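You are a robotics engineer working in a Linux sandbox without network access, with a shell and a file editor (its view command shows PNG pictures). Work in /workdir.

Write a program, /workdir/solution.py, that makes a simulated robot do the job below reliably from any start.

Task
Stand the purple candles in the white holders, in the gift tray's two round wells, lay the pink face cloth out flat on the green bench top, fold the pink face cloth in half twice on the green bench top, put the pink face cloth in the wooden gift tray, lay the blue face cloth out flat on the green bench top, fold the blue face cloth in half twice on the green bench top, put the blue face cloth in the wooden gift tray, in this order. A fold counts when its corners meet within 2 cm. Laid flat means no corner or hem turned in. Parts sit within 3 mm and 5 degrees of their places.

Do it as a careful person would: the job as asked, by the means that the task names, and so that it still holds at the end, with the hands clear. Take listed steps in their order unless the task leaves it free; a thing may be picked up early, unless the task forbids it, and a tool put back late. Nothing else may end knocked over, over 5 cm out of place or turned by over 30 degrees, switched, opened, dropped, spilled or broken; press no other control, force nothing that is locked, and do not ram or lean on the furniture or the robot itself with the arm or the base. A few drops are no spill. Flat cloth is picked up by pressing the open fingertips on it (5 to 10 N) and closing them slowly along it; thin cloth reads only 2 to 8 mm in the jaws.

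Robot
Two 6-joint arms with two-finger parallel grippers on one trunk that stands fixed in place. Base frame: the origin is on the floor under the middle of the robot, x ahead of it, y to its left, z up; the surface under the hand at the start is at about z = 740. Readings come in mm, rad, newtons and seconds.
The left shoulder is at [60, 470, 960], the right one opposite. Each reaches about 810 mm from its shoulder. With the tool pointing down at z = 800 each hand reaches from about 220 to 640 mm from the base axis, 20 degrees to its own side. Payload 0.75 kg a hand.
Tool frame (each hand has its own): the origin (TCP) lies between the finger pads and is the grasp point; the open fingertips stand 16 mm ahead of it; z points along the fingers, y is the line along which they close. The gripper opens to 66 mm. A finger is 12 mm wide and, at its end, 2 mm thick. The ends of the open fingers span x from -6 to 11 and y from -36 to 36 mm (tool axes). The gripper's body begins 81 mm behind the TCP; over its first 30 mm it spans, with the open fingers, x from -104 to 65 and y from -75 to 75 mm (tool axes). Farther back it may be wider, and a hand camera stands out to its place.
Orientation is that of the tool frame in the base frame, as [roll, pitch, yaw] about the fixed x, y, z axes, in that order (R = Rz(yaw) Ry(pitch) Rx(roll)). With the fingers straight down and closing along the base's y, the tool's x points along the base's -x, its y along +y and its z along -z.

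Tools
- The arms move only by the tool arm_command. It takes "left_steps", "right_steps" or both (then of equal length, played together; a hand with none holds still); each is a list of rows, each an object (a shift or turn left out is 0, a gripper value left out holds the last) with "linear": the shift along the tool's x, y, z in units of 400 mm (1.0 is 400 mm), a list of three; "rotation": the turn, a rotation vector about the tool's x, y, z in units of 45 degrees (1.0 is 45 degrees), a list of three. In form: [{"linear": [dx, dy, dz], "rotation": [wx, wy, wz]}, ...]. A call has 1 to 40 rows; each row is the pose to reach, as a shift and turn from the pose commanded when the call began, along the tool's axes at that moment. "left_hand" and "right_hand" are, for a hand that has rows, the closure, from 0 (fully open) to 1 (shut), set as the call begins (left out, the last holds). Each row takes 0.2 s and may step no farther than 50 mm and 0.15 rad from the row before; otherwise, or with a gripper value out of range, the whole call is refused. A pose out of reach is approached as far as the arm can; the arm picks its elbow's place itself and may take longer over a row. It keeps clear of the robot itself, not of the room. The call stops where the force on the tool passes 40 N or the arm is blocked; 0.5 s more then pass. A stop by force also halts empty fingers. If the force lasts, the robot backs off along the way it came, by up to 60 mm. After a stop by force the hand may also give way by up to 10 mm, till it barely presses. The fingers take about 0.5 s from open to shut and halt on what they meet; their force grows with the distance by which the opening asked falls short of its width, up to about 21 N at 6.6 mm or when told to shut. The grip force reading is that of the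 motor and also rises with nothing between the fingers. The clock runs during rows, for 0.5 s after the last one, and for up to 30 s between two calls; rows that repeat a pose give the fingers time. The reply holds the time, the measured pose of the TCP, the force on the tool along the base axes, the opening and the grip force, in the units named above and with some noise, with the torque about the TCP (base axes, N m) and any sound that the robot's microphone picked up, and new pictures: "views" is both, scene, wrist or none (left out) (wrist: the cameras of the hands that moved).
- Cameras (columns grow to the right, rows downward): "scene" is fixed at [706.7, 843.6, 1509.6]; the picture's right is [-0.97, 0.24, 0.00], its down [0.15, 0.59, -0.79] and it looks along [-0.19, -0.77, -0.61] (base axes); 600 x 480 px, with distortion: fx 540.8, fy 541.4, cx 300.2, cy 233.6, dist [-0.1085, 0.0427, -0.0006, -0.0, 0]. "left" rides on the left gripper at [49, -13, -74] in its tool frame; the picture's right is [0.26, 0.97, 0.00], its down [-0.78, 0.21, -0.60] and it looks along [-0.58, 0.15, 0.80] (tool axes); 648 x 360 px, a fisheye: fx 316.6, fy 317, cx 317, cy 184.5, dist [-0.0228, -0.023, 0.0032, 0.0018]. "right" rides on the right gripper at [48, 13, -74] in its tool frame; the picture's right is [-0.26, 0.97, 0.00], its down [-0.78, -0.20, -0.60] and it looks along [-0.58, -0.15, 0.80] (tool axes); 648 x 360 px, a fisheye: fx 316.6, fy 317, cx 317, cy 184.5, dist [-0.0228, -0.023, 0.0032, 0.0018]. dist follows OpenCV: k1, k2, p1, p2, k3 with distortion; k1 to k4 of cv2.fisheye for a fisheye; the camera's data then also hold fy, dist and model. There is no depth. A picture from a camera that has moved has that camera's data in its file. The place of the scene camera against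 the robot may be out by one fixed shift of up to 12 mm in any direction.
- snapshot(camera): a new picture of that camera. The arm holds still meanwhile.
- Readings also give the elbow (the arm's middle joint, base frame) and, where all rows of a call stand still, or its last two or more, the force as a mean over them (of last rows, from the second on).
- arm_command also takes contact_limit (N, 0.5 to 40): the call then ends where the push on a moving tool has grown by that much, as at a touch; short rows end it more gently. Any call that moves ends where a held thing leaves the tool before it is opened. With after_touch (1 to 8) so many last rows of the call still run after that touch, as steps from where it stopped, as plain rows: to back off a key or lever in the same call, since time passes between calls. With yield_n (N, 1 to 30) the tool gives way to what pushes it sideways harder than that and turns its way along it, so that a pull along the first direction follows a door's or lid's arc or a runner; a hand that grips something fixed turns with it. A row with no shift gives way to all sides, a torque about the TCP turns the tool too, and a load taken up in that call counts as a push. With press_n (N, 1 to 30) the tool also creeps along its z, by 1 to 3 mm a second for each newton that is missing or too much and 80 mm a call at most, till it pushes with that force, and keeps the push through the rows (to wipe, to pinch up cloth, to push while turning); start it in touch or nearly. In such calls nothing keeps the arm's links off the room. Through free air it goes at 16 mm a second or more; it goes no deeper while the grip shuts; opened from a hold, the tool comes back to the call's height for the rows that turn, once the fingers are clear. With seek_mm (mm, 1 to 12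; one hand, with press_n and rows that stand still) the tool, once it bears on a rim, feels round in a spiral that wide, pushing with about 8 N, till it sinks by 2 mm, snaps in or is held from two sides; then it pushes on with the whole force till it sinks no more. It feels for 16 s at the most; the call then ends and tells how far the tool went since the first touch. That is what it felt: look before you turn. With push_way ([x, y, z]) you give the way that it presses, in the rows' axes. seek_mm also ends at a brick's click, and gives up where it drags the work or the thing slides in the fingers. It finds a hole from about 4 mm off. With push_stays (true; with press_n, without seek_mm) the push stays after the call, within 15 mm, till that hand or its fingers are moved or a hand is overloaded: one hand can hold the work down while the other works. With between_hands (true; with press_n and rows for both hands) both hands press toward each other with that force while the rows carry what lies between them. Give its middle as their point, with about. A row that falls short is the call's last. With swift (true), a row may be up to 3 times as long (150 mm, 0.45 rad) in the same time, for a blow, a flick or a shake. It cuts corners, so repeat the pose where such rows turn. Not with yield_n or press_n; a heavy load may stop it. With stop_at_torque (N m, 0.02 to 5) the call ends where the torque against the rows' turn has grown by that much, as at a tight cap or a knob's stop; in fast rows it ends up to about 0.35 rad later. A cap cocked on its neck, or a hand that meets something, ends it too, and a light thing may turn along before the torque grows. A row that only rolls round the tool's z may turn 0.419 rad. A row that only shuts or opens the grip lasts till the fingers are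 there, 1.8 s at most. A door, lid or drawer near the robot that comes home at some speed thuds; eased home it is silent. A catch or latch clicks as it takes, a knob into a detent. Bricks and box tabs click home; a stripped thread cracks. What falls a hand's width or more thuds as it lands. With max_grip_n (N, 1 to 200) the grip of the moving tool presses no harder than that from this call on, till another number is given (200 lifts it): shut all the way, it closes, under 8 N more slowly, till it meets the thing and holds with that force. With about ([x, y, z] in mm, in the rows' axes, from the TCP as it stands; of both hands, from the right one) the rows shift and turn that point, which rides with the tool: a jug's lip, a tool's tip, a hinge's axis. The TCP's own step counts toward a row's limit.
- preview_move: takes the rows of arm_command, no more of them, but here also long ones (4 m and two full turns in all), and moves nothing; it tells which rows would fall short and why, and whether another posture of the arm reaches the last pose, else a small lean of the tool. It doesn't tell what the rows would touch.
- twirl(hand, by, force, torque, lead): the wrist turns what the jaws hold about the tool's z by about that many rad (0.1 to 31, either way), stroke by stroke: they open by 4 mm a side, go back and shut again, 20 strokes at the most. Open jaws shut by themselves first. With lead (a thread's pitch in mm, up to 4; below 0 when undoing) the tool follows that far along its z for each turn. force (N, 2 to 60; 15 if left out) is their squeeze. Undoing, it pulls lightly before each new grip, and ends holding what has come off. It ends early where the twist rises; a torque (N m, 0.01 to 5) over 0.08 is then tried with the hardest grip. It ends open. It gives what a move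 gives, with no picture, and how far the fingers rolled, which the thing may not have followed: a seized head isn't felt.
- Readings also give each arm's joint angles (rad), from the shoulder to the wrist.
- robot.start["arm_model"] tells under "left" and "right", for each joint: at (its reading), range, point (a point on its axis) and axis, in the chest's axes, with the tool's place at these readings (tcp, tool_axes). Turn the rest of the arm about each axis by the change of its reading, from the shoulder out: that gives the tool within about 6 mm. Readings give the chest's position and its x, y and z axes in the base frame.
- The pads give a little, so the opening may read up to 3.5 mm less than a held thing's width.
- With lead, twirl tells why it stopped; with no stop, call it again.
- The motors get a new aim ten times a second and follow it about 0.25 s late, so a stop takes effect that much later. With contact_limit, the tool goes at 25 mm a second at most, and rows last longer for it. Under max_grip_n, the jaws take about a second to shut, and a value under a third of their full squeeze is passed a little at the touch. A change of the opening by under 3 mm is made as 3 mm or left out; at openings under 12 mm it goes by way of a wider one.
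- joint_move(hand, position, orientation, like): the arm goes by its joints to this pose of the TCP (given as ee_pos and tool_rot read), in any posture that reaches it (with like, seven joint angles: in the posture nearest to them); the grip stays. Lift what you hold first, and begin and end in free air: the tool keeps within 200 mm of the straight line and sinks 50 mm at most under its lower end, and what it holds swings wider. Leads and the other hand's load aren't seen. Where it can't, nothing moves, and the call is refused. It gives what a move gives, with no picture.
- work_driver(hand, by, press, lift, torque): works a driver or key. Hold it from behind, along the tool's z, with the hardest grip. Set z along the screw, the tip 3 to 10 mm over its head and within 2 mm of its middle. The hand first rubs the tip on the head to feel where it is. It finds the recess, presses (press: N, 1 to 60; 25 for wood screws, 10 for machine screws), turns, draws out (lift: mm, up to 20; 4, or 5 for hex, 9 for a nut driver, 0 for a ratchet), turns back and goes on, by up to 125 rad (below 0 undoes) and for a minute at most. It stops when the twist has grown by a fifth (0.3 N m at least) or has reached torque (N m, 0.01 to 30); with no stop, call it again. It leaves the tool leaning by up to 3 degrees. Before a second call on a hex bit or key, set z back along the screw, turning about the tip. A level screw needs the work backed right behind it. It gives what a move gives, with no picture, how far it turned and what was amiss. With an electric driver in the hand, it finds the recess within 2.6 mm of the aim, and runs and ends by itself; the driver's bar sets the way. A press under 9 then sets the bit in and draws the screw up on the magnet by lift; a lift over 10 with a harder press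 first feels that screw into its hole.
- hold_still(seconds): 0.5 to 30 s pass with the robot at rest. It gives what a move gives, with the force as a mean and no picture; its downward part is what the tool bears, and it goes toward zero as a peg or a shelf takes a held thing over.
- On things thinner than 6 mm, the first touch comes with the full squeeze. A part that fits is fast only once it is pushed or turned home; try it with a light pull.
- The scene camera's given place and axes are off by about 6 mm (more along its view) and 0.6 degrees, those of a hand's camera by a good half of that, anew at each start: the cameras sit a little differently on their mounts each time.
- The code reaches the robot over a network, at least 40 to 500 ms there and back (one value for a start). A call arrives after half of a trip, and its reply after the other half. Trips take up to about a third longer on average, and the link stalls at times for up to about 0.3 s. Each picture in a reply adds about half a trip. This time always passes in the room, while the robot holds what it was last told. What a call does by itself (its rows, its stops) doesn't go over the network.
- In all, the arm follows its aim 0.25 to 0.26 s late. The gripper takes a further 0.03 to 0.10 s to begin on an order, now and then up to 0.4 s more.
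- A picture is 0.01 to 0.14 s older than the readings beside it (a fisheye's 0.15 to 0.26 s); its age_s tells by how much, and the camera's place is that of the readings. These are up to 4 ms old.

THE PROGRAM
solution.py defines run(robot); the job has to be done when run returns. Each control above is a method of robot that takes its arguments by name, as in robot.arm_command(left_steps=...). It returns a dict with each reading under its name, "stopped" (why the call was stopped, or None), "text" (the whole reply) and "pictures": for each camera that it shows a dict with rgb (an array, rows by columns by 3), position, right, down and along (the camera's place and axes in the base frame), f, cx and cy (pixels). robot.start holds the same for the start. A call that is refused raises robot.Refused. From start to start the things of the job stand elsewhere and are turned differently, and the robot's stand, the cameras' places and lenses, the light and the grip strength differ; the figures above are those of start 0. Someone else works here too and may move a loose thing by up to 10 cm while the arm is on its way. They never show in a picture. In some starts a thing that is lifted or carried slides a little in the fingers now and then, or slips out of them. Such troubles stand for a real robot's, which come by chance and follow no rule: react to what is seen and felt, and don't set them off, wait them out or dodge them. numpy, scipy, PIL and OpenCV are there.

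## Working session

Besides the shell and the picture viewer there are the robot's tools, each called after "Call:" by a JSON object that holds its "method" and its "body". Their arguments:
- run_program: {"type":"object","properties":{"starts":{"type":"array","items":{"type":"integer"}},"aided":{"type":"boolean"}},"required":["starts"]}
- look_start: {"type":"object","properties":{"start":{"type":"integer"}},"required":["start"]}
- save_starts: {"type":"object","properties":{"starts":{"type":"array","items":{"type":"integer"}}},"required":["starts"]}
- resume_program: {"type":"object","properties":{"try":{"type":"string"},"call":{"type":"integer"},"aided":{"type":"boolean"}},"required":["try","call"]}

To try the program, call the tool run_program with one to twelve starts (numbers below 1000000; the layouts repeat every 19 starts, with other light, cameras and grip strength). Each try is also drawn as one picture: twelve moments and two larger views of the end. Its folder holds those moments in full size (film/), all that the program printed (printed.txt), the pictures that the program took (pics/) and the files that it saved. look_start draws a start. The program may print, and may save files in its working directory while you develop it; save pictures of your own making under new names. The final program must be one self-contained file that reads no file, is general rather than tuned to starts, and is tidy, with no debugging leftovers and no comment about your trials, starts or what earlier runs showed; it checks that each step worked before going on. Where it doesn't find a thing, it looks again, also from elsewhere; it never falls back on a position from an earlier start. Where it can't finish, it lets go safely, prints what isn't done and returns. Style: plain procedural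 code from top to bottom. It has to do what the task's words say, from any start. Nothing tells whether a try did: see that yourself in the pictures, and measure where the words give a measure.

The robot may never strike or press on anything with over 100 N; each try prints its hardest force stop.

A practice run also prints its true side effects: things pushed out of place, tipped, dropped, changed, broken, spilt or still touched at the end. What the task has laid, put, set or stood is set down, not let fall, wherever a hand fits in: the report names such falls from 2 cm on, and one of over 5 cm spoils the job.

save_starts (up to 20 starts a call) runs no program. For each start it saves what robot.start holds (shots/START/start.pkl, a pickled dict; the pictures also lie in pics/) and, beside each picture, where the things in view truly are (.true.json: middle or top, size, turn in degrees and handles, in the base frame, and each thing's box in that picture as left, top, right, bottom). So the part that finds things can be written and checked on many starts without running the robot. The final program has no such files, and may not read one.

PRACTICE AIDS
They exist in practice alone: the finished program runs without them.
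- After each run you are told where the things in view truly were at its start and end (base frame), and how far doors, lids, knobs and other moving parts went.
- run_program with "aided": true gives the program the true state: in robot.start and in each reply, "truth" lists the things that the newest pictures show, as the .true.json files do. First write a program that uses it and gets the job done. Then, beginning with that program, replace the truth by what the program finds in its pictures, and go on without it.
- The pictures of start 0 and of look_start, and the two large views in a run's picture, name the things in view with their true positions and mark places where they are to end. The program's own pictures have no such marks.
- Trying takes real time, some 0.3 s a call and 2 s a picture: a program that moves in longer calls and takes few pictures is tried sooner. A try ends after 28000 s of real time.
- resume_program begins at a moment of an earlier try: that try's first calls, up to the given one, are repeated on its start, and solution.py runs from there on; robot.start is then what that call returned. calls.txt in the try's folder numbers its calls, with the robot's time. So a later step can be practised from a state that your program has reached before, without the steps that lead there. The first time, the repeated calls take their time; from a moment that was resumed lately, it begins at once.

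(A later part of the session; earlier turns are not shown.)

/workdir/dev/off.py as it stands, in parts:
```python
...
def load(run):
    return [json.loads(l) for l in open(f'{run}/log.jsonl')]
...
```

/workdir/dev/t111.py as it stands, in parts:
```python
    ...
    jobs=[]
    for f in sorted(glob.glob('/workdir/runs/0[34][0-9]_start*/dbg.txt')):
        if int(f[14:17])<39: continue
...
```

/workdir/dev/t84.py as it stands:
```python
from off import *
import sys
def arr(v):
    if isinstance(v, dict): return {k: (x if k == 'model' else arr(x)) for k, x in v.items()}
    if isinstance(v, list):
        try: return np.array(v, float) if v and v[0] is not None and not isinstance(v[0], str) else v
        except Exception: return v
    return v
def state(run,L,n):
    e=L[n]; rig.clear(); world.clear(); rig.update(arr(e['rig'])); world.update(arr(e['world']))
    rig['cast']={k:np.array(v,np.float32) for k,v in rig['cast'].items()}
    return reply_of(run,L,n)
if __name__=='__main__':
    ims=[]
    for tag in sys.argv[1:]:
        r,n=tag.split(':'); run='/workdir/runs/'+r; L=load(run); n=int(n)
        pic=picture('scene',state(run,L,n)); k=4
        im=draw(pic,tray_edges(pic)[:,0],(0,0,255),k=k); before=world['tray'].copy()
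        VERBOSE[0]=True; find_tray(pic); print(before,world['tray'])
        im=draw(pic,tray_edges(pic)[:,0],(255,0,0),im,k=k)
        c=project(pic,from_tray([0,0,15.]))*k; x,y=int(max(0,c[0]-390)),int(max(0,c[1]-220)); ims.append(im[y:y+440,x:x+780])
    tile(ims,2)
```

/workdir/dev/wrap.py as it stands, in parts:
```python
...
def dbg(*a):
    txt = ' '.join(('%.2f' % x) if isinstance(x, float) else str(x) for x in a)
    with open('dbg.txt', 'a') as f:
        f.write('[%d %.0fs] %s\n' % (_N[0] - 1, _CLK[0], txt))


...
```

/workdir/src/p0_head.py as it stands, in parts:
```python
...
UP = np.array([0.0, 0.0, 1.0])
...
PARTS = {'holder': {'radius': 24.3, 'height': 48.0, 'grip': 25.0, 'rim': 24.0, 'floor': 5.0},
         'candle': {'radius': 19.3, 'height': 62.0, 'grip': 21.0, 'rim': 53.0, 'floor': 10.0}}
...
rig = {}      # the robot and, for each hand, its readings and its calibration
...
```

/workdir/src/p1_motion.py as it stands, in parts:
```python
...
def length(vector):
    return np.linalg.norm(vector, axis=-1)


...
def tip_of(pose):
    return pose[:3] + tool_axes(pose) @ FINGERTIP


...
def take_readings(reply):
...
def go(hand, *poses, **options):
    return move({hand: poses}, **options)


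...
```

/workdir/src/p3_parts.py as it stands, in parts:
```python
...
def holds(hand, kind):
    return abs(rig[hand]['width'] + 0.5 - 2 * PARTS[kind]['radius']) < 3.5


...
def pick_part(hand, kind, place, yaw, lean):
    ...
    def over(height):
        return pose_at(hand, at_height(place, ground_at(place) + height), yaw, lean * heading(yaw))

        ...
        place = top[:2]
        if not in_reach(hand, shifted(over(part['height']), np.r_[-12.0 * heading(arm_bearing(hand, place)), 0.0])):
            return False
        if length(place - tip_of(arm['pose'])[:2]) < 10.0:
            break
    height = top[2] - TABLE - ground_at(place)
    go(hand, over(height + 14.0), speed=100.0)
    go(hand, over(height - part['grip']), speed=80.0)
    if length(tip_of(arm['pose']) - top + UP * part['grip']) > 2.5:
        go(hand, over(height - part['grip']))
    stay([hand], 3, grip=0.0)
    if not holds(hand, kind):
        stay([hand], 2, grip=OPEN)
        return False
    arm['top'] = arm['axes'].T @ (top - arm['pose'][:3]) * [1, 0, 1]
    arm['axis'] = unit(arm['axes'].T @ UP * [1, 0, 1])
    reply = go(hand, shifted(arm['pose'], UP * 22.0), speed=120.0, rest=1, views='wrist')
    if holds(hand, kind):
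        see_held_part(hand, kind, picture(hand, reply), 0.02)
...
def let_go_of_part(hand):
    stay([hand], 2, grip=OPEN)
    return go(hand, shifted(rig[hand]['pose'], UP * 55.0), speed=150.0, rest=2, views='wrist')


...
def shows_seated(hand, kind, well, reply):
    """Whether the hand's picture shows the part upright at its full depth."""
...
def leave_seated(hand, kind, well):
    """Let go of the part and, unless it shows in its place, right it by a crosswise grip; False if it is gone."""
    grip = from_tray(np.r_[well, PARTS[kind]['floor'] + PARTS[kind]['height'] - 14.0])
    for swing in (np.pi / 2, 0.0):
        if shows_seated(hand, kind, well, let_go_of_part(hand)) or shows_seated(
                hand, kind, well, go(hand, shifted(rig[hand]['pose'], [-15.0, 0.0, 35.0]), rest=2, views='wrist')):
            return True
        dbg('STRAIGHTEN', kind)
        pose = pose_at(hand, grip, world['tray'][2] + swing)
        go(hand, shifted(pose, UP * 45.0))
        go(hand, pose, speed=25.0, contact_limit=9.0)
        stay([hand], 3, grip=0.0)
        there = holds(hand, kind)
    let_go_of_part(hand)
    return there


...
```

View /workdir/view/a.png

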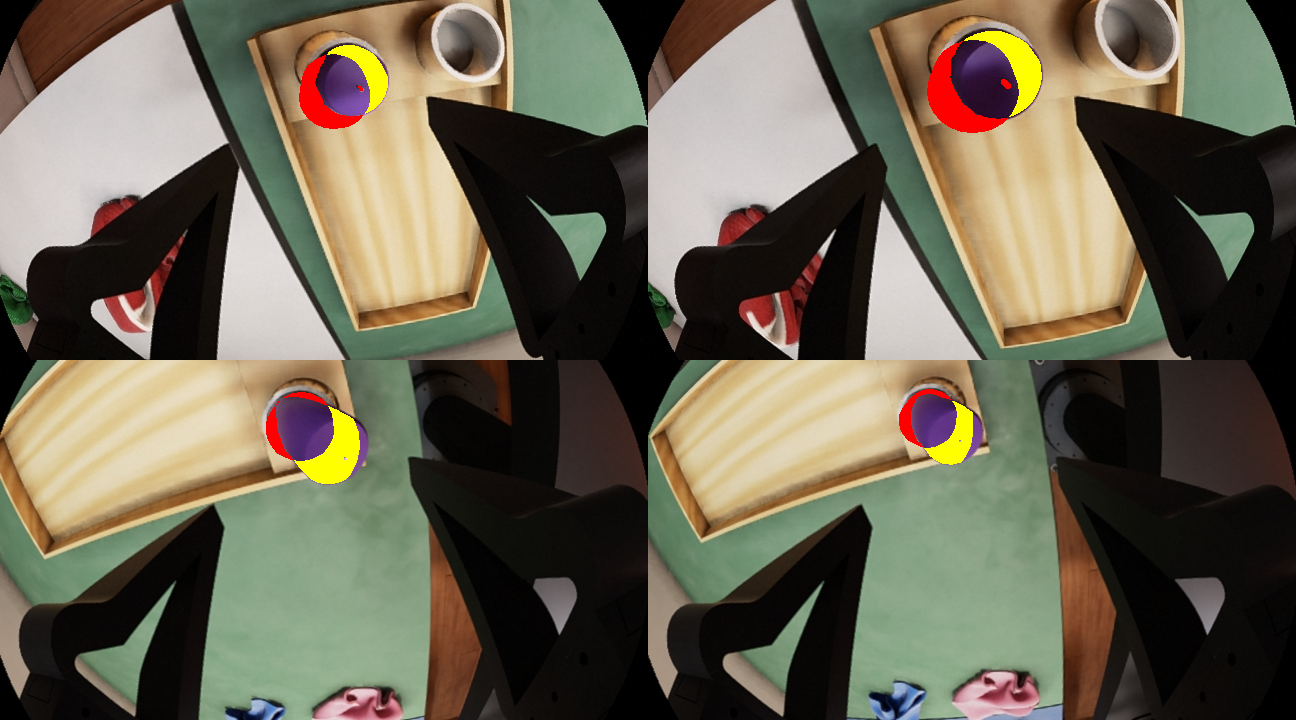

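```bash
cd /workdir; python3 - <<'E'
import glob,re,numpy as np
v=[]
for f in sorted(glob.glob('runs/0[34][0-9]_start*/dbg.txt')):
    if int(f[5:8])<36: continue
    v+=[(int(x),f[5:-8],n) for n,x in re.findall(r'\[(\d+) \d+s\] seated holder (\d+)',open(f).read())]
v.sort(); print(len(v),v[:22])
def sub(f,a,b):
    s=open(f).read(); assert s.count(a)==1,(f,a,s.count(a)); open(f,'w').write(s.replace(a,b))
sub('src/p3_parts.py','''    if length(tip_of(arm['pose']) - top + UP * part['grip']) > 2.5:
        go(hand, over(height - part['grip']))
''','''    short = length(tip_of(arm['pose']) - top + UP * part['grip'])
    dbg('short', short)
    if short > 11.0:   # a finger has come down on something
        return False
    if short > 2.5:
        go(hand, over(height - part['grip']))
''')
E
python3 - <<'E'
import sys,glob,json,os,re,numpy as np
sys.path.insert(0,'/workdir/dev')
from t84 import *
S=[]
for r in sorted(glob.glob('/workdir/runs/04[0-9]_start*')+glob.glob('/workdir/runs/039_start*')):
    if not os.path.exists(r+'/log.jsonl'): continue
    L=load(r)
    for l in open(r+'/dbg.txt').read().split('CANDLES DONE')[0].splitlines():
        if ' pick ' in l and 'expected' in l:
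            n=int(l[1:].split()[0]); h,kind=l.split()[3:5]
            if n+2<len(L) and not L[n+1]['pics'] and 'rig' in L[n]:
                top=np.array(re.findall(r'\[([^\]]*)\]',l)[-1].split(),float)
                state(r,L,n); take_readings(L[n+2])
                S.append((round(float(length(tip_of(rig[h]['pose'])-top+UP*PARTS[kind]['grip'])),1),r[-12:],n))
S.sort(); print(len(S),S[len(S)//2],S[-8:])
E
```

```text
166 [(6, '042_start0', '31'), (6, '043_start0', '50'), (6, '043_start8', '74'), (7, '042_start6', '37'), (8, '042_start3', '33'), (8, '042_start7', '19'), (8, '043_start6', '43'), (9, '042_start0', '19'), (10, '042_start2', '57'), (10, '043_start1', '55'), (13, '036_start164', '49'), (13, '043_start9', '57'), (16, '039_start209', '43'), (22, '042_start4', '82'), (24, '039_start209', '44'), (28, '042_start8', '32'), (32, '040_start313', '23'), (33, '040_start316', '47'), (37, '037_start22', '35'), (38, '038_start35', '22'), (38, '040_start317', '23'), (39, '037_start31', '39')]
310 (2.1, '039_start207', 73) [(9.7, 's/042_start7', 38), (10.1, 's/042_start4', 42), (14.7, 's/042_start4', 88), (18.2, 's/042_start4', 108), (23.7, 's/042_start4', 184), (26.1, 's/043_start3', 10), (27.7, 's/042_start4', 72), (87.8, 's/042_start4', 60)]
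```

```bash
cd /workdir; python3 - <<'E'
def sub(f,a,b):
    s=open(f).read(); assert s.count(a)==1,(f,a,s.count(a)); open(f,'w').write(s.replace(a,b))
sub('src/p3_parts.py','''        there = holds(hand, kind)
    let_go_of_part(hand)
    return there
''','''    return shows_seated(hand, kind, well, let_go_of_part(hand))
''')
sub('src/p3_parts.py',"right it by a crosswise grip; False if it is gone.","right it by a crosswise grip; False if that fails.")
E
python3 - <<'E'
import sys,glob,json,os,re,numpy as np
sys.path.insert(0,'/workdir/dev')
from t84 import *
S=[]
for r in sorted(glob.glob('/workdir/runs/040_start*')+glob.glob('/workdir/runs/03[6-9]_start*')+glob.glob('/workdir/runs/043_start*')):
    if not os.path.exists(r+'/log.jsonl'): continue
    L=load(r)
    for l in open(r+'/dbg.txt').read().split('CANDLES DONE')[0].splitlines():
        if ' pick ' in l and 'expected' in l:
            n=int(l[1:].split()[0]); h,kind=l.split()[3:5]
            if n+2<len(L) and not L[n+1]['pics'] and 'rig' in L[n]:
                try:
                    top=np.array(re.findall(r'\[([^\]]*)\]',l)[-1].split(),float)
                    state(r,L,n); take_readings(L[n+2])
                    S.append((round(float(length(tip_of(rig[h]['pose'])-top+UP*PARTS[kind]['grip'])),1),r[-12:],n))
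                except Exception as e: pass
S.sort(); print(len(S),S[len(S)//2],S[-12:])
E
sed -n '/^def leave_seated/,$p' src/p3_parts.py
```

```text
315 (2.0, '040_start308', 10) [(5.9, '040_start309', 60), (6.1, '040_start313', 157), (6.2, '039_start204', 39), (6.4, '/038_start50', 71), (6.8, '040_start317', 55), (7.0, '039_start211', 10), (7.1, 's/043_start6', 76), (7.3, '039_start203', 75), (7.7, '/038_start40', 106), (7.8, '039_start211', 77), (8.9, '/038_start42', 39), (26.1, 's/043_start3', 10)]
def leave_seated(hand, kind, well):
    """Let go of the part and, unless it shows in its place, right it by a crosswise grip; False if that fails."""
    grip = from_tray(np.r_[well, PARTS[kind]['floor'] + PARTS[kind]['height'] - 14.0])
    for swing in (np.pi / 2, 0.0):
        if shows_seated(hand, kind, well, let_go_of_part(hand)) or shows_seated(
                hand, kind, well, go(hand, shifted(rig[hand]['pose'], [-15.0, 0.0, 35.0]), rest=2, views='wrist')):
            return True
        dbg('STRAIGHTEN', kind)
        pose = pose_at(hand, grip, world['tray'][2] + swing)
        go(hand, shifted(pose, UP * 45.0))
        go(hand, pose, speed=25.0, contact_limit=9.0)
        stay([hand], 3, grip=0.0)
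    return shows_seated(hand, kind, well, let_go_of_part(hand))


def open_low(hand, kind):
    """Open the fingers low over the ground after a slip: they may still have the part askew, or by its wick."""
    tip = tip_of(rig[hand]['pose'])
    hanging = PARTS[kind]['height'] + 12.0 if rig[hand]['width'] < 10.0 else 20.0
    room = tip[2] - TABLE - ground_at(tip[:2]) - hanging
    if room > 0.0:
        go(hand, shifted(rig[hand]['pose'], -UP * room), speed=25.0, contact_limit=5.0)
    let_go_of_part(hand)


def find_tray_from_above(hand):
    """Find the tray anew by the hand's camera: a part that didn't go in may have pushed it."""
    forget_nudges()
    find_tray(picture(hand, go(hand, raised(hand, 130.0), over_tray(-200.0, 160.0), rest=2, views='wrist')))


def slid_in(hand, kind, well):
    """Whether a part that has left the fingers early shows in its place; notes it if it stands astray in the tray."""
    part, place = PARTS[kind], from_tray(np.r_[well, 0.0])[:2]
    tip = at_height(place - [15.0, 0.0], part['floor'] + part['height'] - part['grip'] + 90.0)
    reply = go(hand, pose_at(hand, tip, world['tray'][2]), rest=2, views='wrist')
    if shows_seated(hand, kind, well, reply):
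        return True
    seen = find_parts(picture(hand, reply), kind, place - 120.0, place + 120.0)
    world['astray'] = [(kind, stray) for stray in seen if ground_at(stray) > 0.0]
    return False


def choose_grasp(kind):
    """The hand, the place, the yaw and the lean for the next part; one that stands astray in the tray comes first."""
    options = []
    for place, hand in itertools.product(look_for_parts(kind), HANDS):
        cost, yaw, lean = best_grasp(hand, place, obstacles(place))
        cost += 0.5 * (hand == 'left') + 1e-4 * length(place - world['tray'][:2]) - 10.0 * (ground_at(place) > 0.0)
        options.append((cost, hand, place, yaw, lean))
    return min(options, key=lambda option: option[0])[1:]


def stand_part(kind, index):
    """Bring a holder into a well, or a candle into the holder there; a far one is first set down nearer."""
    for _ in range(12):
        hand, place, yaw, lean = choose_grasp(kind)
        direct = hand == 'right' and lean == 0.0
        lean = 0.0 if direct else max(lean, 0.25)
        stop = free_place(hand, place, lean)
        dbg('stand', kind, index, hand, place, yaw, lean)
        brought = pick_part(hand, kind, place, yaw, lean) and direct
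        seated = brought and seat_part(hand, kind, WELLS[index])
        if seated:
            seated = leave_seated(hand, kind, WELLS[index])
        else:
            slipped = not holds(hand, kind)
            if not slipped:
                set_part_down(hand, kind, stop)
            if rig[hand]['width'] < OPEN - 6.0:
                open_low(hand, kind)
            if brought:
                find_tray_from_above(hand)
                seated = slipped and slid_in(hand, kind, WELLS[index])
        if seated:
            world['filled'][index] = kind
            return
    raise GiveUp('a %s could not be stood in its place' % kind)


def stand_candles():
    far_first = np.argsort([from_tray(np.r_[well, 0.0])[1] for well in WELLS])
    for kind in ('holder', 'candle'):
        for index in far_first:
            stand_part(kind, index)
    forget_nudges()
```

```bash
cd /workdir; cat src/p4_seecloth.py src/p5_cloth.py | grep -v "^\s*\(dbg\|tell\|dump\)(" | head -420
```

```text
# ---------------------------------------------------------------- seeing cloth

def cloth_colour(pic, name):
    """Where the picture has the cloth's colour, which fades toward white in bright light."""
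    red, blue = pic['red'], pic['blue']
    if name == 'blue':
        faded = (red < -0.02) & (blue > 0.1)
    else:
        faded = (red > 0.03) & (blue > -0.04) & (blue < 0.14 + 0.3 * red)
    return (colour(pic, name) > 0) | (faded & (pic['log'].max(axis=2) > np.log(140.0)))


def clear_of_fingers(pic, points):
    """Whether a hand's camera sees these points past its fingers and past the cloth in them."""
    arm = pic['arm']
    rays, tip = (points - pic['position']) @ arm['axes'], (tip_of(arm['pose']) - pic['position']) @ arm['axes']
    aside = np.abs(rays[..., 1] / rays[..., 2] - tip[1] / tip[2]) - arm['width'] / 2 / tip[2]
    return -rays[..., 0] / rays[..., 2] < np.interp(aside, [-0.06, -0.04, 0.0, 0.6], [1.2, 0.41, 0.41, 0.64])


def cloth_plan(pic, name, points, foot=0.0):
    """For points of a plan: +1 under the cloth, -1 beside it and 0 where the picture doesn't tell."""
    other = (pic['greenness'] > 0.08) | (pic['log'].max(axis=2) > np.log(50.0))
    hidden = covered_by(pic, filled_wells()) & (cv2.erode(colour(pic, name), np.ones((3, 3))) == 0)
    signs = np.where(cloth_colour(pic, name), 1.0, -1.0 * other) * ~hidden
    plan = np.minimum(plan_view(pic, signs, points, foot), plan_view(pic, signs, points, foot + LAYER))
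    (low, high), eye = world['bench'], pic['position']
    behind = points + (points - eye[:2]) * foot / (eye[2] - TABLE - foot)
    known = np.all((behind > low - [60.0, -4.0]) & (behind < high + [0.0, -4.0 if name == 'blue' else 60.0]), axis=-1)
    if pic['camera'] in HANDS:
        known &= clear_of_fingers(pic, at_height(points, foot))
    return (plan * known).astype(np.float32)


def cloth_outline(pic, name, foot=0.0):
    """The cloth's outline on the bench, counterclockwise in steps of 2 mm; None if it doesn't show."""
    low, high = world['bench'] + [[-60.0], [60.0]]
    plan = cloth_plan(pic, name, grid(low, high, 1.5), foot)
    patch = biggest_patch(cv2.GaussianBlur(plan, (0, 0), 1.0) > 0.1)
    if patch.sum() < 1500:
        return None
    contours, _ = cv2.findContours(patch.astype(np.uint8), cv2.RETR_EXTERNAL, cv2.CHAIN_APPROX_NONE)
    points = low + 1.5 * max(contours, key=len)[:, 0, ::-1]
    points = sum(np.roll(points, k, axis=0) for k in (-1, 0, 1)) / 3
    way = np.r_[0.0, np.cumsum(length(np.diff(points, axis=0)))]
    return np.stack([np.interp(np.arange(0.0, way[-1], 2.0), way, values) for values in points.T], axis=1)


def area(outline):
    return cv2.contourArea(outline.astype(np.float32))


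def side_of(direction, way):
    """The directions along an edge and into the cloth; the edge runs with (1) or against (-1) the outline."""
    return unit(direction), turned(unit(direction), way * np.pi / 2)


def outline_corners(outline):
    """The outline's corners, each with its two sides and with how much it looks like a corner of the cloth (0 to 1)."""
    def chords(near, far):
        return [np.roll(outline, -way * far, axis=0) - np.roll(outline, -way * near, axis=0) for way in (1, -1)]

    def bends(near, far):
        after, before = chords(near, far)
        return wrap(bearing(after.T) - bearing(-before.T))

    bend, sharp, true_bend = bends(0, 10), bends(1, 6), bends(3, 16)
    corners = []
    for index in np.flatnonzero((bend == maximum_filter1d(bend, 21, mode='wrap')) & (bend > 0.55)):
        sides = [side_of(chord[index], way) for chord, way in zip(chords(3, 16), (1, -1))]
        rightness = np.interp(true_bend[index], [0.7, 1.15, 1.45, 1.8, 2.4], [0.05, 0.4, 1.0, 1.0, 0.6])
        sharpness = np.clip(sharp[index] / max(true_bend[index], 0.7) / 0.85, 0.3, 1.0)
        place = outline[index] - 3.0 * unit(sides[0][0] + sides[1][0])
        corners.append({'index': index, 'place': place, 'sides': sides, 'inset': 17.0, 'merit': rightness * sharpness})
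    return corners


def straight_run(outline, index, way):
    """The points of the outline from one of them on, as far as they keep close to a straight line."""
    points = outline[(index + way * np.arange(min(150, len(outline) // 2))) % len(outline)] - outline[index]
    count = 2
    while count < len(points) and np.abs(points[:count] @ turned(unit(points[count]), np.pi / 2)).max() < 9.0:
        count += 1
    return outline[index] + points[:count]


def rectangle(outline, forward=(1.0, 0.0)):
    """The outline as a rectangle: its middle, its axes (forward, left), its sides along these, and its misfit."""
    angle = np.radians(cv2.minAreaRect(outline.astype(np.float32))[2])
    axis = max((heading(angle + k * np.pi / 2) for k in range(4)), key=lambda direction: direction @ forward)
    axes = np.array([axis, turned(axis, np.pi / 2)])
    local = outline @ axes.T
    low, high = np.percentile(local, [8, 92], axis=0)
    beyond = np.maximum(low - local, local - high).max(axis=1)
    gaps = [length(local - corner).min() for corner in itertools.product(*zip(low, high))]
    return {'middle': (low + high) / 2 @ axes, 'axes': axes, 'sides': high - low,
            'misfit': max(np.abs(beyond).max(), max(gaps))}


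def corner_of(shape, far, left, inset):
    """A rectangle's corner (far and left are 1 or -1), held across the side that runs to the left or the right."""
    forward, sideways = -far * shape['axes'][0], -left * shape['axes'][1]
    place = shape['middle'] + shape['sides'] / 2 * [far, left] @ shape['axes']
    return {'place': place, 'sides': [(sideways, forward), (forward, sideways)], 'inset': inset}


def edge_hold(place, side):
    return {'place': place, 'sides': [side, (-side[0], side[1])], 'inset': 0.0}


def outline_hold(outline, index):
    return edge_hold(outline[index], side_of(outline[(index + 6) % len(outline)] - outline[index - 6], 1))


def other_side(hold):
    return {**hold, 'sides': hold['sides'][::-1]}


def sight_hold(pic, name, hold, search, swing=0.45, least=0.5):
    """Put a corner or a point of an edge where the picture shows it; False if there is none near."""
    is_corner, arm = hold['inset'] > 0.0, 28 if pic['camera'] in HANDS else 50
    offsets = grid([-search - arm] * 2, [search + arm + 1] * 2, 1.0)
    plan = cloth_plan(pic, name, hold['place'] + offsets)
    known, window, total = (plan != 0).astype(np.float32), grid((-arm, -arm), (arm + 1, arm + 1), 1.0), 0.0
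    for along, inward in hold['sides']:
        responses = []
        for angle in np.linspace(-swing, swing, 9):
            u, v = window @ turned(along, angle), window @ turned(inward, angle)
            strips = [((u > 0) & (u < arm) & (np.abs(v) < 5.0)) * np.clip(sign * v, 0.0, 1.0) for sign in (1, -1)]
            inner, outer = (strip / strip.sum() for strip in strips)
            in_view = np.minimum(cv2.filter2D(known, -1, inner), cv2.filter2D(known, -1, outer))
            contrast = np.minimum(cv2.filter2D(plan, -1, inner - outer) / 2, in_view)
            responses.append(contrast / np.maximum(in_view, 0.6) - 0.1 * abs(angle))
        total = total + np.max(responses, axis=0) / 2
    astray = length(offsets) > search if is_corner else np.abs(offsets @ hold['sides'][0][0]) > 1.0
    scores = (total - 0.15 * (length(offsets) / search) ** 2 - 9.0 * astray).ravel()
    best = scores.argmax()
    if total.ravel()[best] < least:
        return False
    hold['place'] = hold['place'] + offsets.reshape(-1, 2)[best]
    return True


def inner_step(light, strip):
    """The pixel at which another layer begins on a strip that sticks out beside the uppermost one, as a mask."""
    slope = np.roll(light, -3, axis=1) - np.roll(light, 3, axis=1)
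    rises = (slope * strip).sum(axis=0) / np.maximum(strip.sum(axis=0), 10)
    step = np.zeros(strip.shape, bool)
    step[strip[:, rises.argmax()].argmax(), rises.argmax()] = rises.max() > 0.22
    return step


def layer_corners(pic, name, corner, layers, foot):
    """In a picture from above: the uppermost layer's corner, then all points where a layer shows a corner.

    The corner is put where the picture shows it. The uppermost layer is the evenly lit patch that is bounded by
    the shadows of the steps.
    """
    sight_hold(pic, name, corner, 45, 0.2)
    local = grid((-25.0, -25.0), (45.0, 50.0), 0.5)
    points, top = corner['place'] + local @ np.array(corner['sides'][0]), foot + layers * LAYER
    light = np.log(cv2.GaussianBlur(np.asarray(pic['rgb'], np.float32).sum(axis=2), (0, 0), 1.0) + 24.0)
    light = plan_view(pic, light, points, top)
    coloured = cloth_colour(pic, name) | ((pic['blue'] > 0.2) & (name == 'blue'))
    even = (np.hypot(*np.gradient(light)) < 0.025) & binary_fill_holes(plan_view(pic, coloured, points, top) > 0.5)
    _, patches = cv2.connectedComponents(cv2.erode(even.astype(np.uint8), np.ones((5, 5))), connectivity=4)
    face = patches == np.bincount(patches[(local.min(axis=2) > 24.0) & (patches > 0)], minlength=1).argmax()
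    tip = local[face][local[face].sum(axis=1).argmin()]
    cloth = np.maximum(plan_view(pic, coloured, points, (foot + top) / 2), face)
    cloth = binary_fill_holes(biggest_patch(cv2.GaussianBlur(cloth, (0, 0), 1.5) > 0.5))
    pointed = (ring_mean(cloth.astype(np.float32), 0.0, 5.0, 0.5) < 0.42) & np.all(local < [28.0, 40.0], axis=2)
    pointed &= ring_mean(plan_view(pic, pic['dark'], points, top), 0.0, 5.0, 0.5) < 0.15
    pointed = cloth & (pointed | (local.min(axis=2) < -22.0))
    pointed.flat[np.where(cloth, local.sum(axis=2), np.inf).argmin()] = True
    if layers > 2:
        strip = (local[..., 0] < tip[0] - 5.0) & (local[..., 1] > tip[1] + 4.0) & (local[..., 1] < 44.0)
        pointed |= inner_step(light, strip & (cv2.erode(cloth.astype(np.uint8), np.ones((5, 5))) > 0))
    return np.vstack([corner['place'] + (tip - 2.5) @ np.array(corner['sides'][0]), points[pointed]])
# ---------------------------------------------------------------- taking hold of cloth

def hull_of(pose):
    return pose[:3] + HULL @ tool_axes(pose).T


def can_take(hand, pose):
    """Whether the hand reaches a pose, clear of its stand, the tray, the candles and what stands beside the bench."""
    points = hull_of(pose)
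    local = to_tray(points)
    least = np.select([points[:, 0] < STAND_FRONT + 16.0, length(local[:, None, :2] - WELLS).min(axis=1) < 50.0,
                       np.all(np.abs(local[:, :2]) < TRAY_HALF + 12.0, axis=1),
                       np.abs(points[:, 1] - world['bench'][:, 1].mean()) > np.ptp(world['bench'][:, 1]) / 2 + 45.0],
                      [135.0, 88.0, TRAY_HEIGHT + 8.0, 80.0], 15.0)
    return np.all(local[:, 2] > least) and abs(pose[3] - arm_bearing(hand, pose)) < 2.6 and in_reach(hand, pose)


def clears_arm(pose, other, other_pose):
    """Whether a hand in this pose keeps away from the other arm."""
    arm = rig[other]['shoulder'] + np.linspace(0.0, 0.85, 12)[:, None] * wrist_offset(other, other_pose)
    return length(hull_of(pose)[:, None, :2] - arm[:, :2]).min() > 110.0


def holding(hands):
    return all(0.4 < rig[hand]['width'] < 22.0 for hand in hands)


def carry(stations, **options):
    """Take cloth through stations, each a pose by hand; None if it slipped or the hands were held up."""
    reply = move({hand: [station[hand] for station in stations] for hand in stations[0]}, **options)
    arrived = all(length(rig[hand]['pose'][:3] - pose[:3]) < 45.0 for hand, pose in stations[-1].items())
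    if not (arrived and holding(stations[0])): dbg('CARRY FAILED', arrived, [rig[h]['width'] for h in stations[0]])
    return reply if arrived and holding(stations[0]) else None


def pressing(hands, force):
    way = np.mean([rig[hand]['sent_axes'].T @ -UP for hand in hands], axis=0)
    return {'press_n': force, 'push_way': way.tolist()}


def let_go_of_cloth(hands, opening=40.0):
    stay(hands, 2, grip=opening)
    move({hand: [raised(hand, 60.0)] for hand in hands})


def look_at_holds(name, holds, poses, look):
    """Bring the hands, turned as in poses, over their holds and correct these; gives the hands that see none."""
    back, past, search = look
    paths = {}
    for hand, pose in poses.items():
        aim = at_height(holds[hand]['place'] + past * heading(pose[3]), 0.0)
        view = backed(shifted(pose, aim - tip_of(pose)), back)
        view = reaching(hand, tip_of(view), view[3], view[4:])
        paths[hand] = [raised(hand, 130.0), shifted(view, UP * 25.0), view] if look == FAR_LOOK else [view]
    reply = move(paths, speed=200.0 if look == FAR_LOOK else 140.0, grip=30.0, rest=2, views='wrist')
    return [hand for hand in holds if not sight_hold(picture(hand, reply), name, holds[hand], search)]


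def pinch_ways(hand, hold, swings, wanted_lean):
    """The cost, the lean and the pose of each way in which a hand can pinch a hold across its first side."""
    (along, inward), ways = hold['sides'][0], []
    tip = at_height(hold['place'] + hold['inset'] * along + 8.0 * inward, 0.0)
    for swing, lean in itertools.product(swings, np.arange(-0.6, 0.86, 0.06)):
        pose = rolled_pose(hand, tip, bearing(along) + swing, lean, 0.08 * inward)
        if in_reach(hand, backed(pose, 100.0)) and can_take(hand, shifted(pose, UP * -4.0)):
            ways.append((abs(np.sin(swing)) + abs(lean - wanted_lean), lean, pose))
    return ways


def hand_extent(lean):
    """How far a hand stands out from its fingertips in the direction in which it faces."""
    return max(104.0 * np.cos(lean) - 100.0 * np.sin(lean), 50.0 - 216.0 * np.sin(lean))


def pinch_poses(holds):
    """The best poses for one hand or for both to pinch their holds, or None."""
    if len(holds) == 1:
        (hand, hold), = holds.items()
        ways = [way for choice in (hold, other_side(hold))
                for way in pinch_ways(hand, choice, (0.0, 0.5, -0.5, np.pi, np.pi + 0.5, np.pi - 0.5), 0.0)]
        return {hand: min(ways, key=lambda way: way[0])[2]} if ways else None
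    spacing = length(holds['left']['place'] - holds['right']['place']) - sum(hold['inset'] for hold in holds.values())
    ways = itertools.product(*(pinch_ways(hand, holds[hand], (0.0, 0.25, -0.25, 0.5, -0.5), 0.24) for hand in HANDS))
    for left, right in sorted(ways, key=lambda pair: pair[0][0] + pair[1][0]):
        if (hand_extent(left[1]) + hand_extent(right[1]) + 20.0 < spacing
                and clears_arm(left[2], 'right', right[2]) and clears_arm(right[2], 'left', left[2])):
            return {'left': left[2], 'right': right[2]}
    return None


def touch_down(poses, opening, force):
    """Press the open fingertips on the bench or the cloth; gives the height of each hand's lower fingertip."""
    hands = list(poses)
    move({hand: [raised(hand, 32.0)] + [shifted(pose, UP * height) for height in (28.0, 11.0, 0.0)]
          for hand, pose in poses.items()}, speed=[120.0, 140.0, 100.0, 40.0], grip=opening)
    stay(hands, 6, **pressing(hands, force))
    return {hand: tip_of(rig[hand]['pose'])[2] - abs(rig[hand]['axes'][2, 1]) * opening / 2 - TABLE for hand in hands}


def pinch(poses):
    """Pinch up cloth; gives the hands that come away empty."""
    hands = list(poses)
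    touch_down(poses, 40.0, 6.5)
    stay(hands, 4, grip=0.0, **pressing(hands, 6.5))
    for hand in hands: dbg('pinched', hand, poses[hand], 'z 0.0', tip_of(rig[hand]['pose']) - tip_of(poses[hand]), 'B', 'W', rig[hand]['width'])
    empty = [hand for hand in hands if not holding([hand])]
    if empty:
        let_go_of_cloth(hands)
    return empty


def take_holds(name, holds, doubts):
    """Close in on holds by the hands' cameras and pinch them; if that fails, note the places as doubtful."""
    places, poses = {hand: hold['place'] for hand, hold in holds.items()}, pinch_poses(holds)
    for look in (FAR_LOOK, NEAR_LOOK):
        unseen = look_at_holds(name, holds, poses, look)
        poses = pinch_poses(holds)
        if unseen or poses is None:
            doubts += [(places[hand], 0.3 if unseen or len(holds) == 1 else 0.55) for hand in unseen or holds]
            return False
    empty = pinch(poses)
    doubts += [(places[hand], 0.6) for hand in empty]
    return not empty


def scoop(hand, name, corner, layers, lean, force, steps):
    """Grip all layers of a folded cloth's side edge by a near corner; False if the fingers haven't got them all.

    Each step tells how far the lower finger has slid under the edge, and how far inward and above it the upper one is.
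    """
    inward, forward = corner['sides'][0]
    view = {hand: rolled_pose(hand, at_height(corner['place'], 0.0), bearing(forward), lean, 0.45 * inward)}
    if any(look_at_holds(name, {hand: corner}, view, look) for look in (FAR_LOOK, NEAR_LOOK)):
        return False
    edge = edge_hold(corner['place'] + corner['inset'] * forward, (forward, inward))

    def jaws(under, gap, rise):
        tip = at_height(edge['place'] + (under + gap / 2) * inward, rise / 2)
        return rolled_pose(hand, tip, bearing(forward), lean, np.arctan2(rise, gap) * inward), np.hypot(gap, rise)

    if look_at_holds(name, {hand: edge}, {hand: jaws(*steps[0])[0]}, NEAR_LOOK):
        return False
    first, widest = jaws(*steps[0])
    level = np.clip(touch_down({hand: first}, widest, force)[hand], -5.0, 5.0)
    for step in steps[1:]:
        pose, opening = jaws(*step)
        go(hand, shifted(pose, UP * level), speed=25.0, grip=opening, rest=1, **pressing([hand], force))
    stay([hand], 4, grip=0.0, **pressing([hand], force))
    if holding([hand]) and rig[hand]['width'] > 1.6 * layers:
        return True
    go(hand, shifted(first, UP * 8.0), speed=50.0, grip=widest)
    return False


# ---------------------------------------------------------------- laying a cloth out flat

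def work_line():
    """The y of a flat cloth's middle: beside the tray, where the candles don't hide its edge from the scene camera."""
    candle = from_tray(np.r_[WELLS[1], PARTS['candle']['floor'] + PARTS['candle']['height']])
    ray = candle - world['eye']
    hidden = candle[1] + ray[1] * (TABLE - candle[2]) / ray[2]
    return max(world['tray'][1] + TRAY_HALF[1] + 36.0, hidden + 40.0, -168.0) + CLOTH / 2


def drag_out(hand):
    """Let the cloth hang from one hand and draw it out along the bench; gives the doubt about the place let go."""
    start, thin = max(world['tray'][1] + TRAY_HALF[1] + 55.0, -45.0), rig[hand]['width'] < THIN
    end = min(start + 355.0, world['bench'][1, 1] - 40.0) if hand == 'left' else start + 150.0
    lifted = [raised(hand, 190.0 if rig[hand]['pose'][1] > start - 100.0 else 340.0),
              reaching(hand, at_height([385.0, start + 60.0], 375.0), 0.0)]
    drawn = [reaching(hand, at_height([385.0, y], height), 0.0)
             for y, height in ((start, 360.0), ((start + end) / 2, 185.0), (end, 10.0))]
    if carry([{hand: pose} for pose in lifted], speed=200.0):
        carry([{hand: pose} for pose in drawn], speed=170.0)
    let_go_of_cloth([hand], 50.0)
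    return [(rig[hand]['pose'][:2], 0.65 if thin else 0.45)]


def facing_pair(middle, height, spacing):
    """Poses of both hands that hold a hem across the robot's front."""
    leans = np.arange(0.25 if height > 100.0 else 0.15, 1.5, 0.05)
    lean = next(lean for lean in leans if 2 * hand_extent(lean) + 20.0 < spacing)
    return {hand: reaching(hand, at_height(middle + [0.0, SIDE[hand] * spacing / 2], height),
                           -SIDE[hand] * np.pi / 2, np.array([0.0, -SIDE[hand] * lean])) for hand in HANDS}


def lay_down(holds):
    """Hang the cloth between both hands and lay it down toward the robot; gives the doubts about the places let go."""
    full, corners = CLOTH - 35.0, [SIDE[hand] for hand in HANDS if holds[hand]['inset'] > 0.0]
    gap, near = length(tip_of(rig['left']['pose']) - tip_of(rig['right']['pose'])), 304.0
    trust = {hand: 0.6 if rig[hand]['width'] < THIN else 0.35 for hand in HANDS}
    spacing = min(full, gap + (15.0 if len(corners) == 2 else 3.0))
    across = work_line() + sum(corners) * (full - spacing) / 2
    across = next((y for y in across + np.arange(0.0, 150.0, 10.0)
                   if can_take('right', facing_pair(np.array([near, y]), 6.0, spacing)['right'])), across + 150.0)
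    top = 280.0 if len(corners) == 2 else 340.0
    start, hung = {hand: raised(hand, 50.0) for hand in HANDS}, facing_pair(np.array([470.0, across]), top, spacing)
    stations = [start]
    for share in (0.25, 0.5, 0.75):
        poses = {hand: start[hand] + share * (hung[hand] - start[hand]) for hand in HANDS}
        line = tip_of(poses['left']) - tip_of(poses['right'])
        outward = unit(line) * (gap - length(line)) / 2
        stations.append({hand: shifted(poses[hand], SIDE[hand] * outward) for hand in HANDS})
    way = [facing_pair(np.array([x, across]), height, spacing)
           for x, height in ((610.0, top), (470.0, 160.0), (near + 37.0, 40.0), (near, 6.0))]
    if not (carry(stations + [hung], speed=170.0) and carry(way[:1], rest=1) and carry(way[1:], speed=150.0)):
        return free_hands()
    let_go_of_cloth(HANDS)
    return [(rig[hand]['pose'][:2], trust[hand]) for hand in HANDS]


def free_hands():
    """After a move that went wrong: lay down what still hangs from a hand, and open both."""
    high = [hand for hand in HANDS if holding([hand]) and tip_of(rig[hand]['pose'])[2] > TABLE + 45.0]
    shut = [hand for hand in HANDS if rig[hand]['width'] < 22.0 and hand not in high[:1]]
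    if shut:
        let_go_of_cloth(shut)
    if not high:
        return []
    park([hand for hand in HANDS if hand != high[0]])
    return drag_out(high[0])


def hem_holds(outline, corners):
    """Pairs of holds along a stretch of the outline that begins at a corner, each with its merit."""
    pairs = []
    for first, second in itertools.permutations(corners, 2):
        line = second['place'] - first['place']
        facing = min(first['sides'][0][0] @ unit(line), -second['sides'][1][0] @ unit(line))
        if 0.75 * CLOTH < length(line) < CLOTH + 18.0 and facing > 0.8:
            pairs.append((1.5 * first['merit'] * second['merit'] * facing, first, other_side(second)))
    for corner, way in itertools.product(corners, (1, -1)):
        run = straight_run(outline, corner['index'], way)
        span = min(length(run[-1] - corner['place']) - 18.0, CLOTH - 20.0)
        if span > 135.0:
            index = np.abs(length(run - corner['place']) - span).argmin()
            point = edge_hold(run[index], side_of(run[index - 20] - run[index], -way))
            pairs.append((0.9 * corner['merit'] * span / CLOTH, corner if way == 1 else other_side(corner), point))
    return pairs


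def spread_out(name, outline, both_hands, doubts):
```

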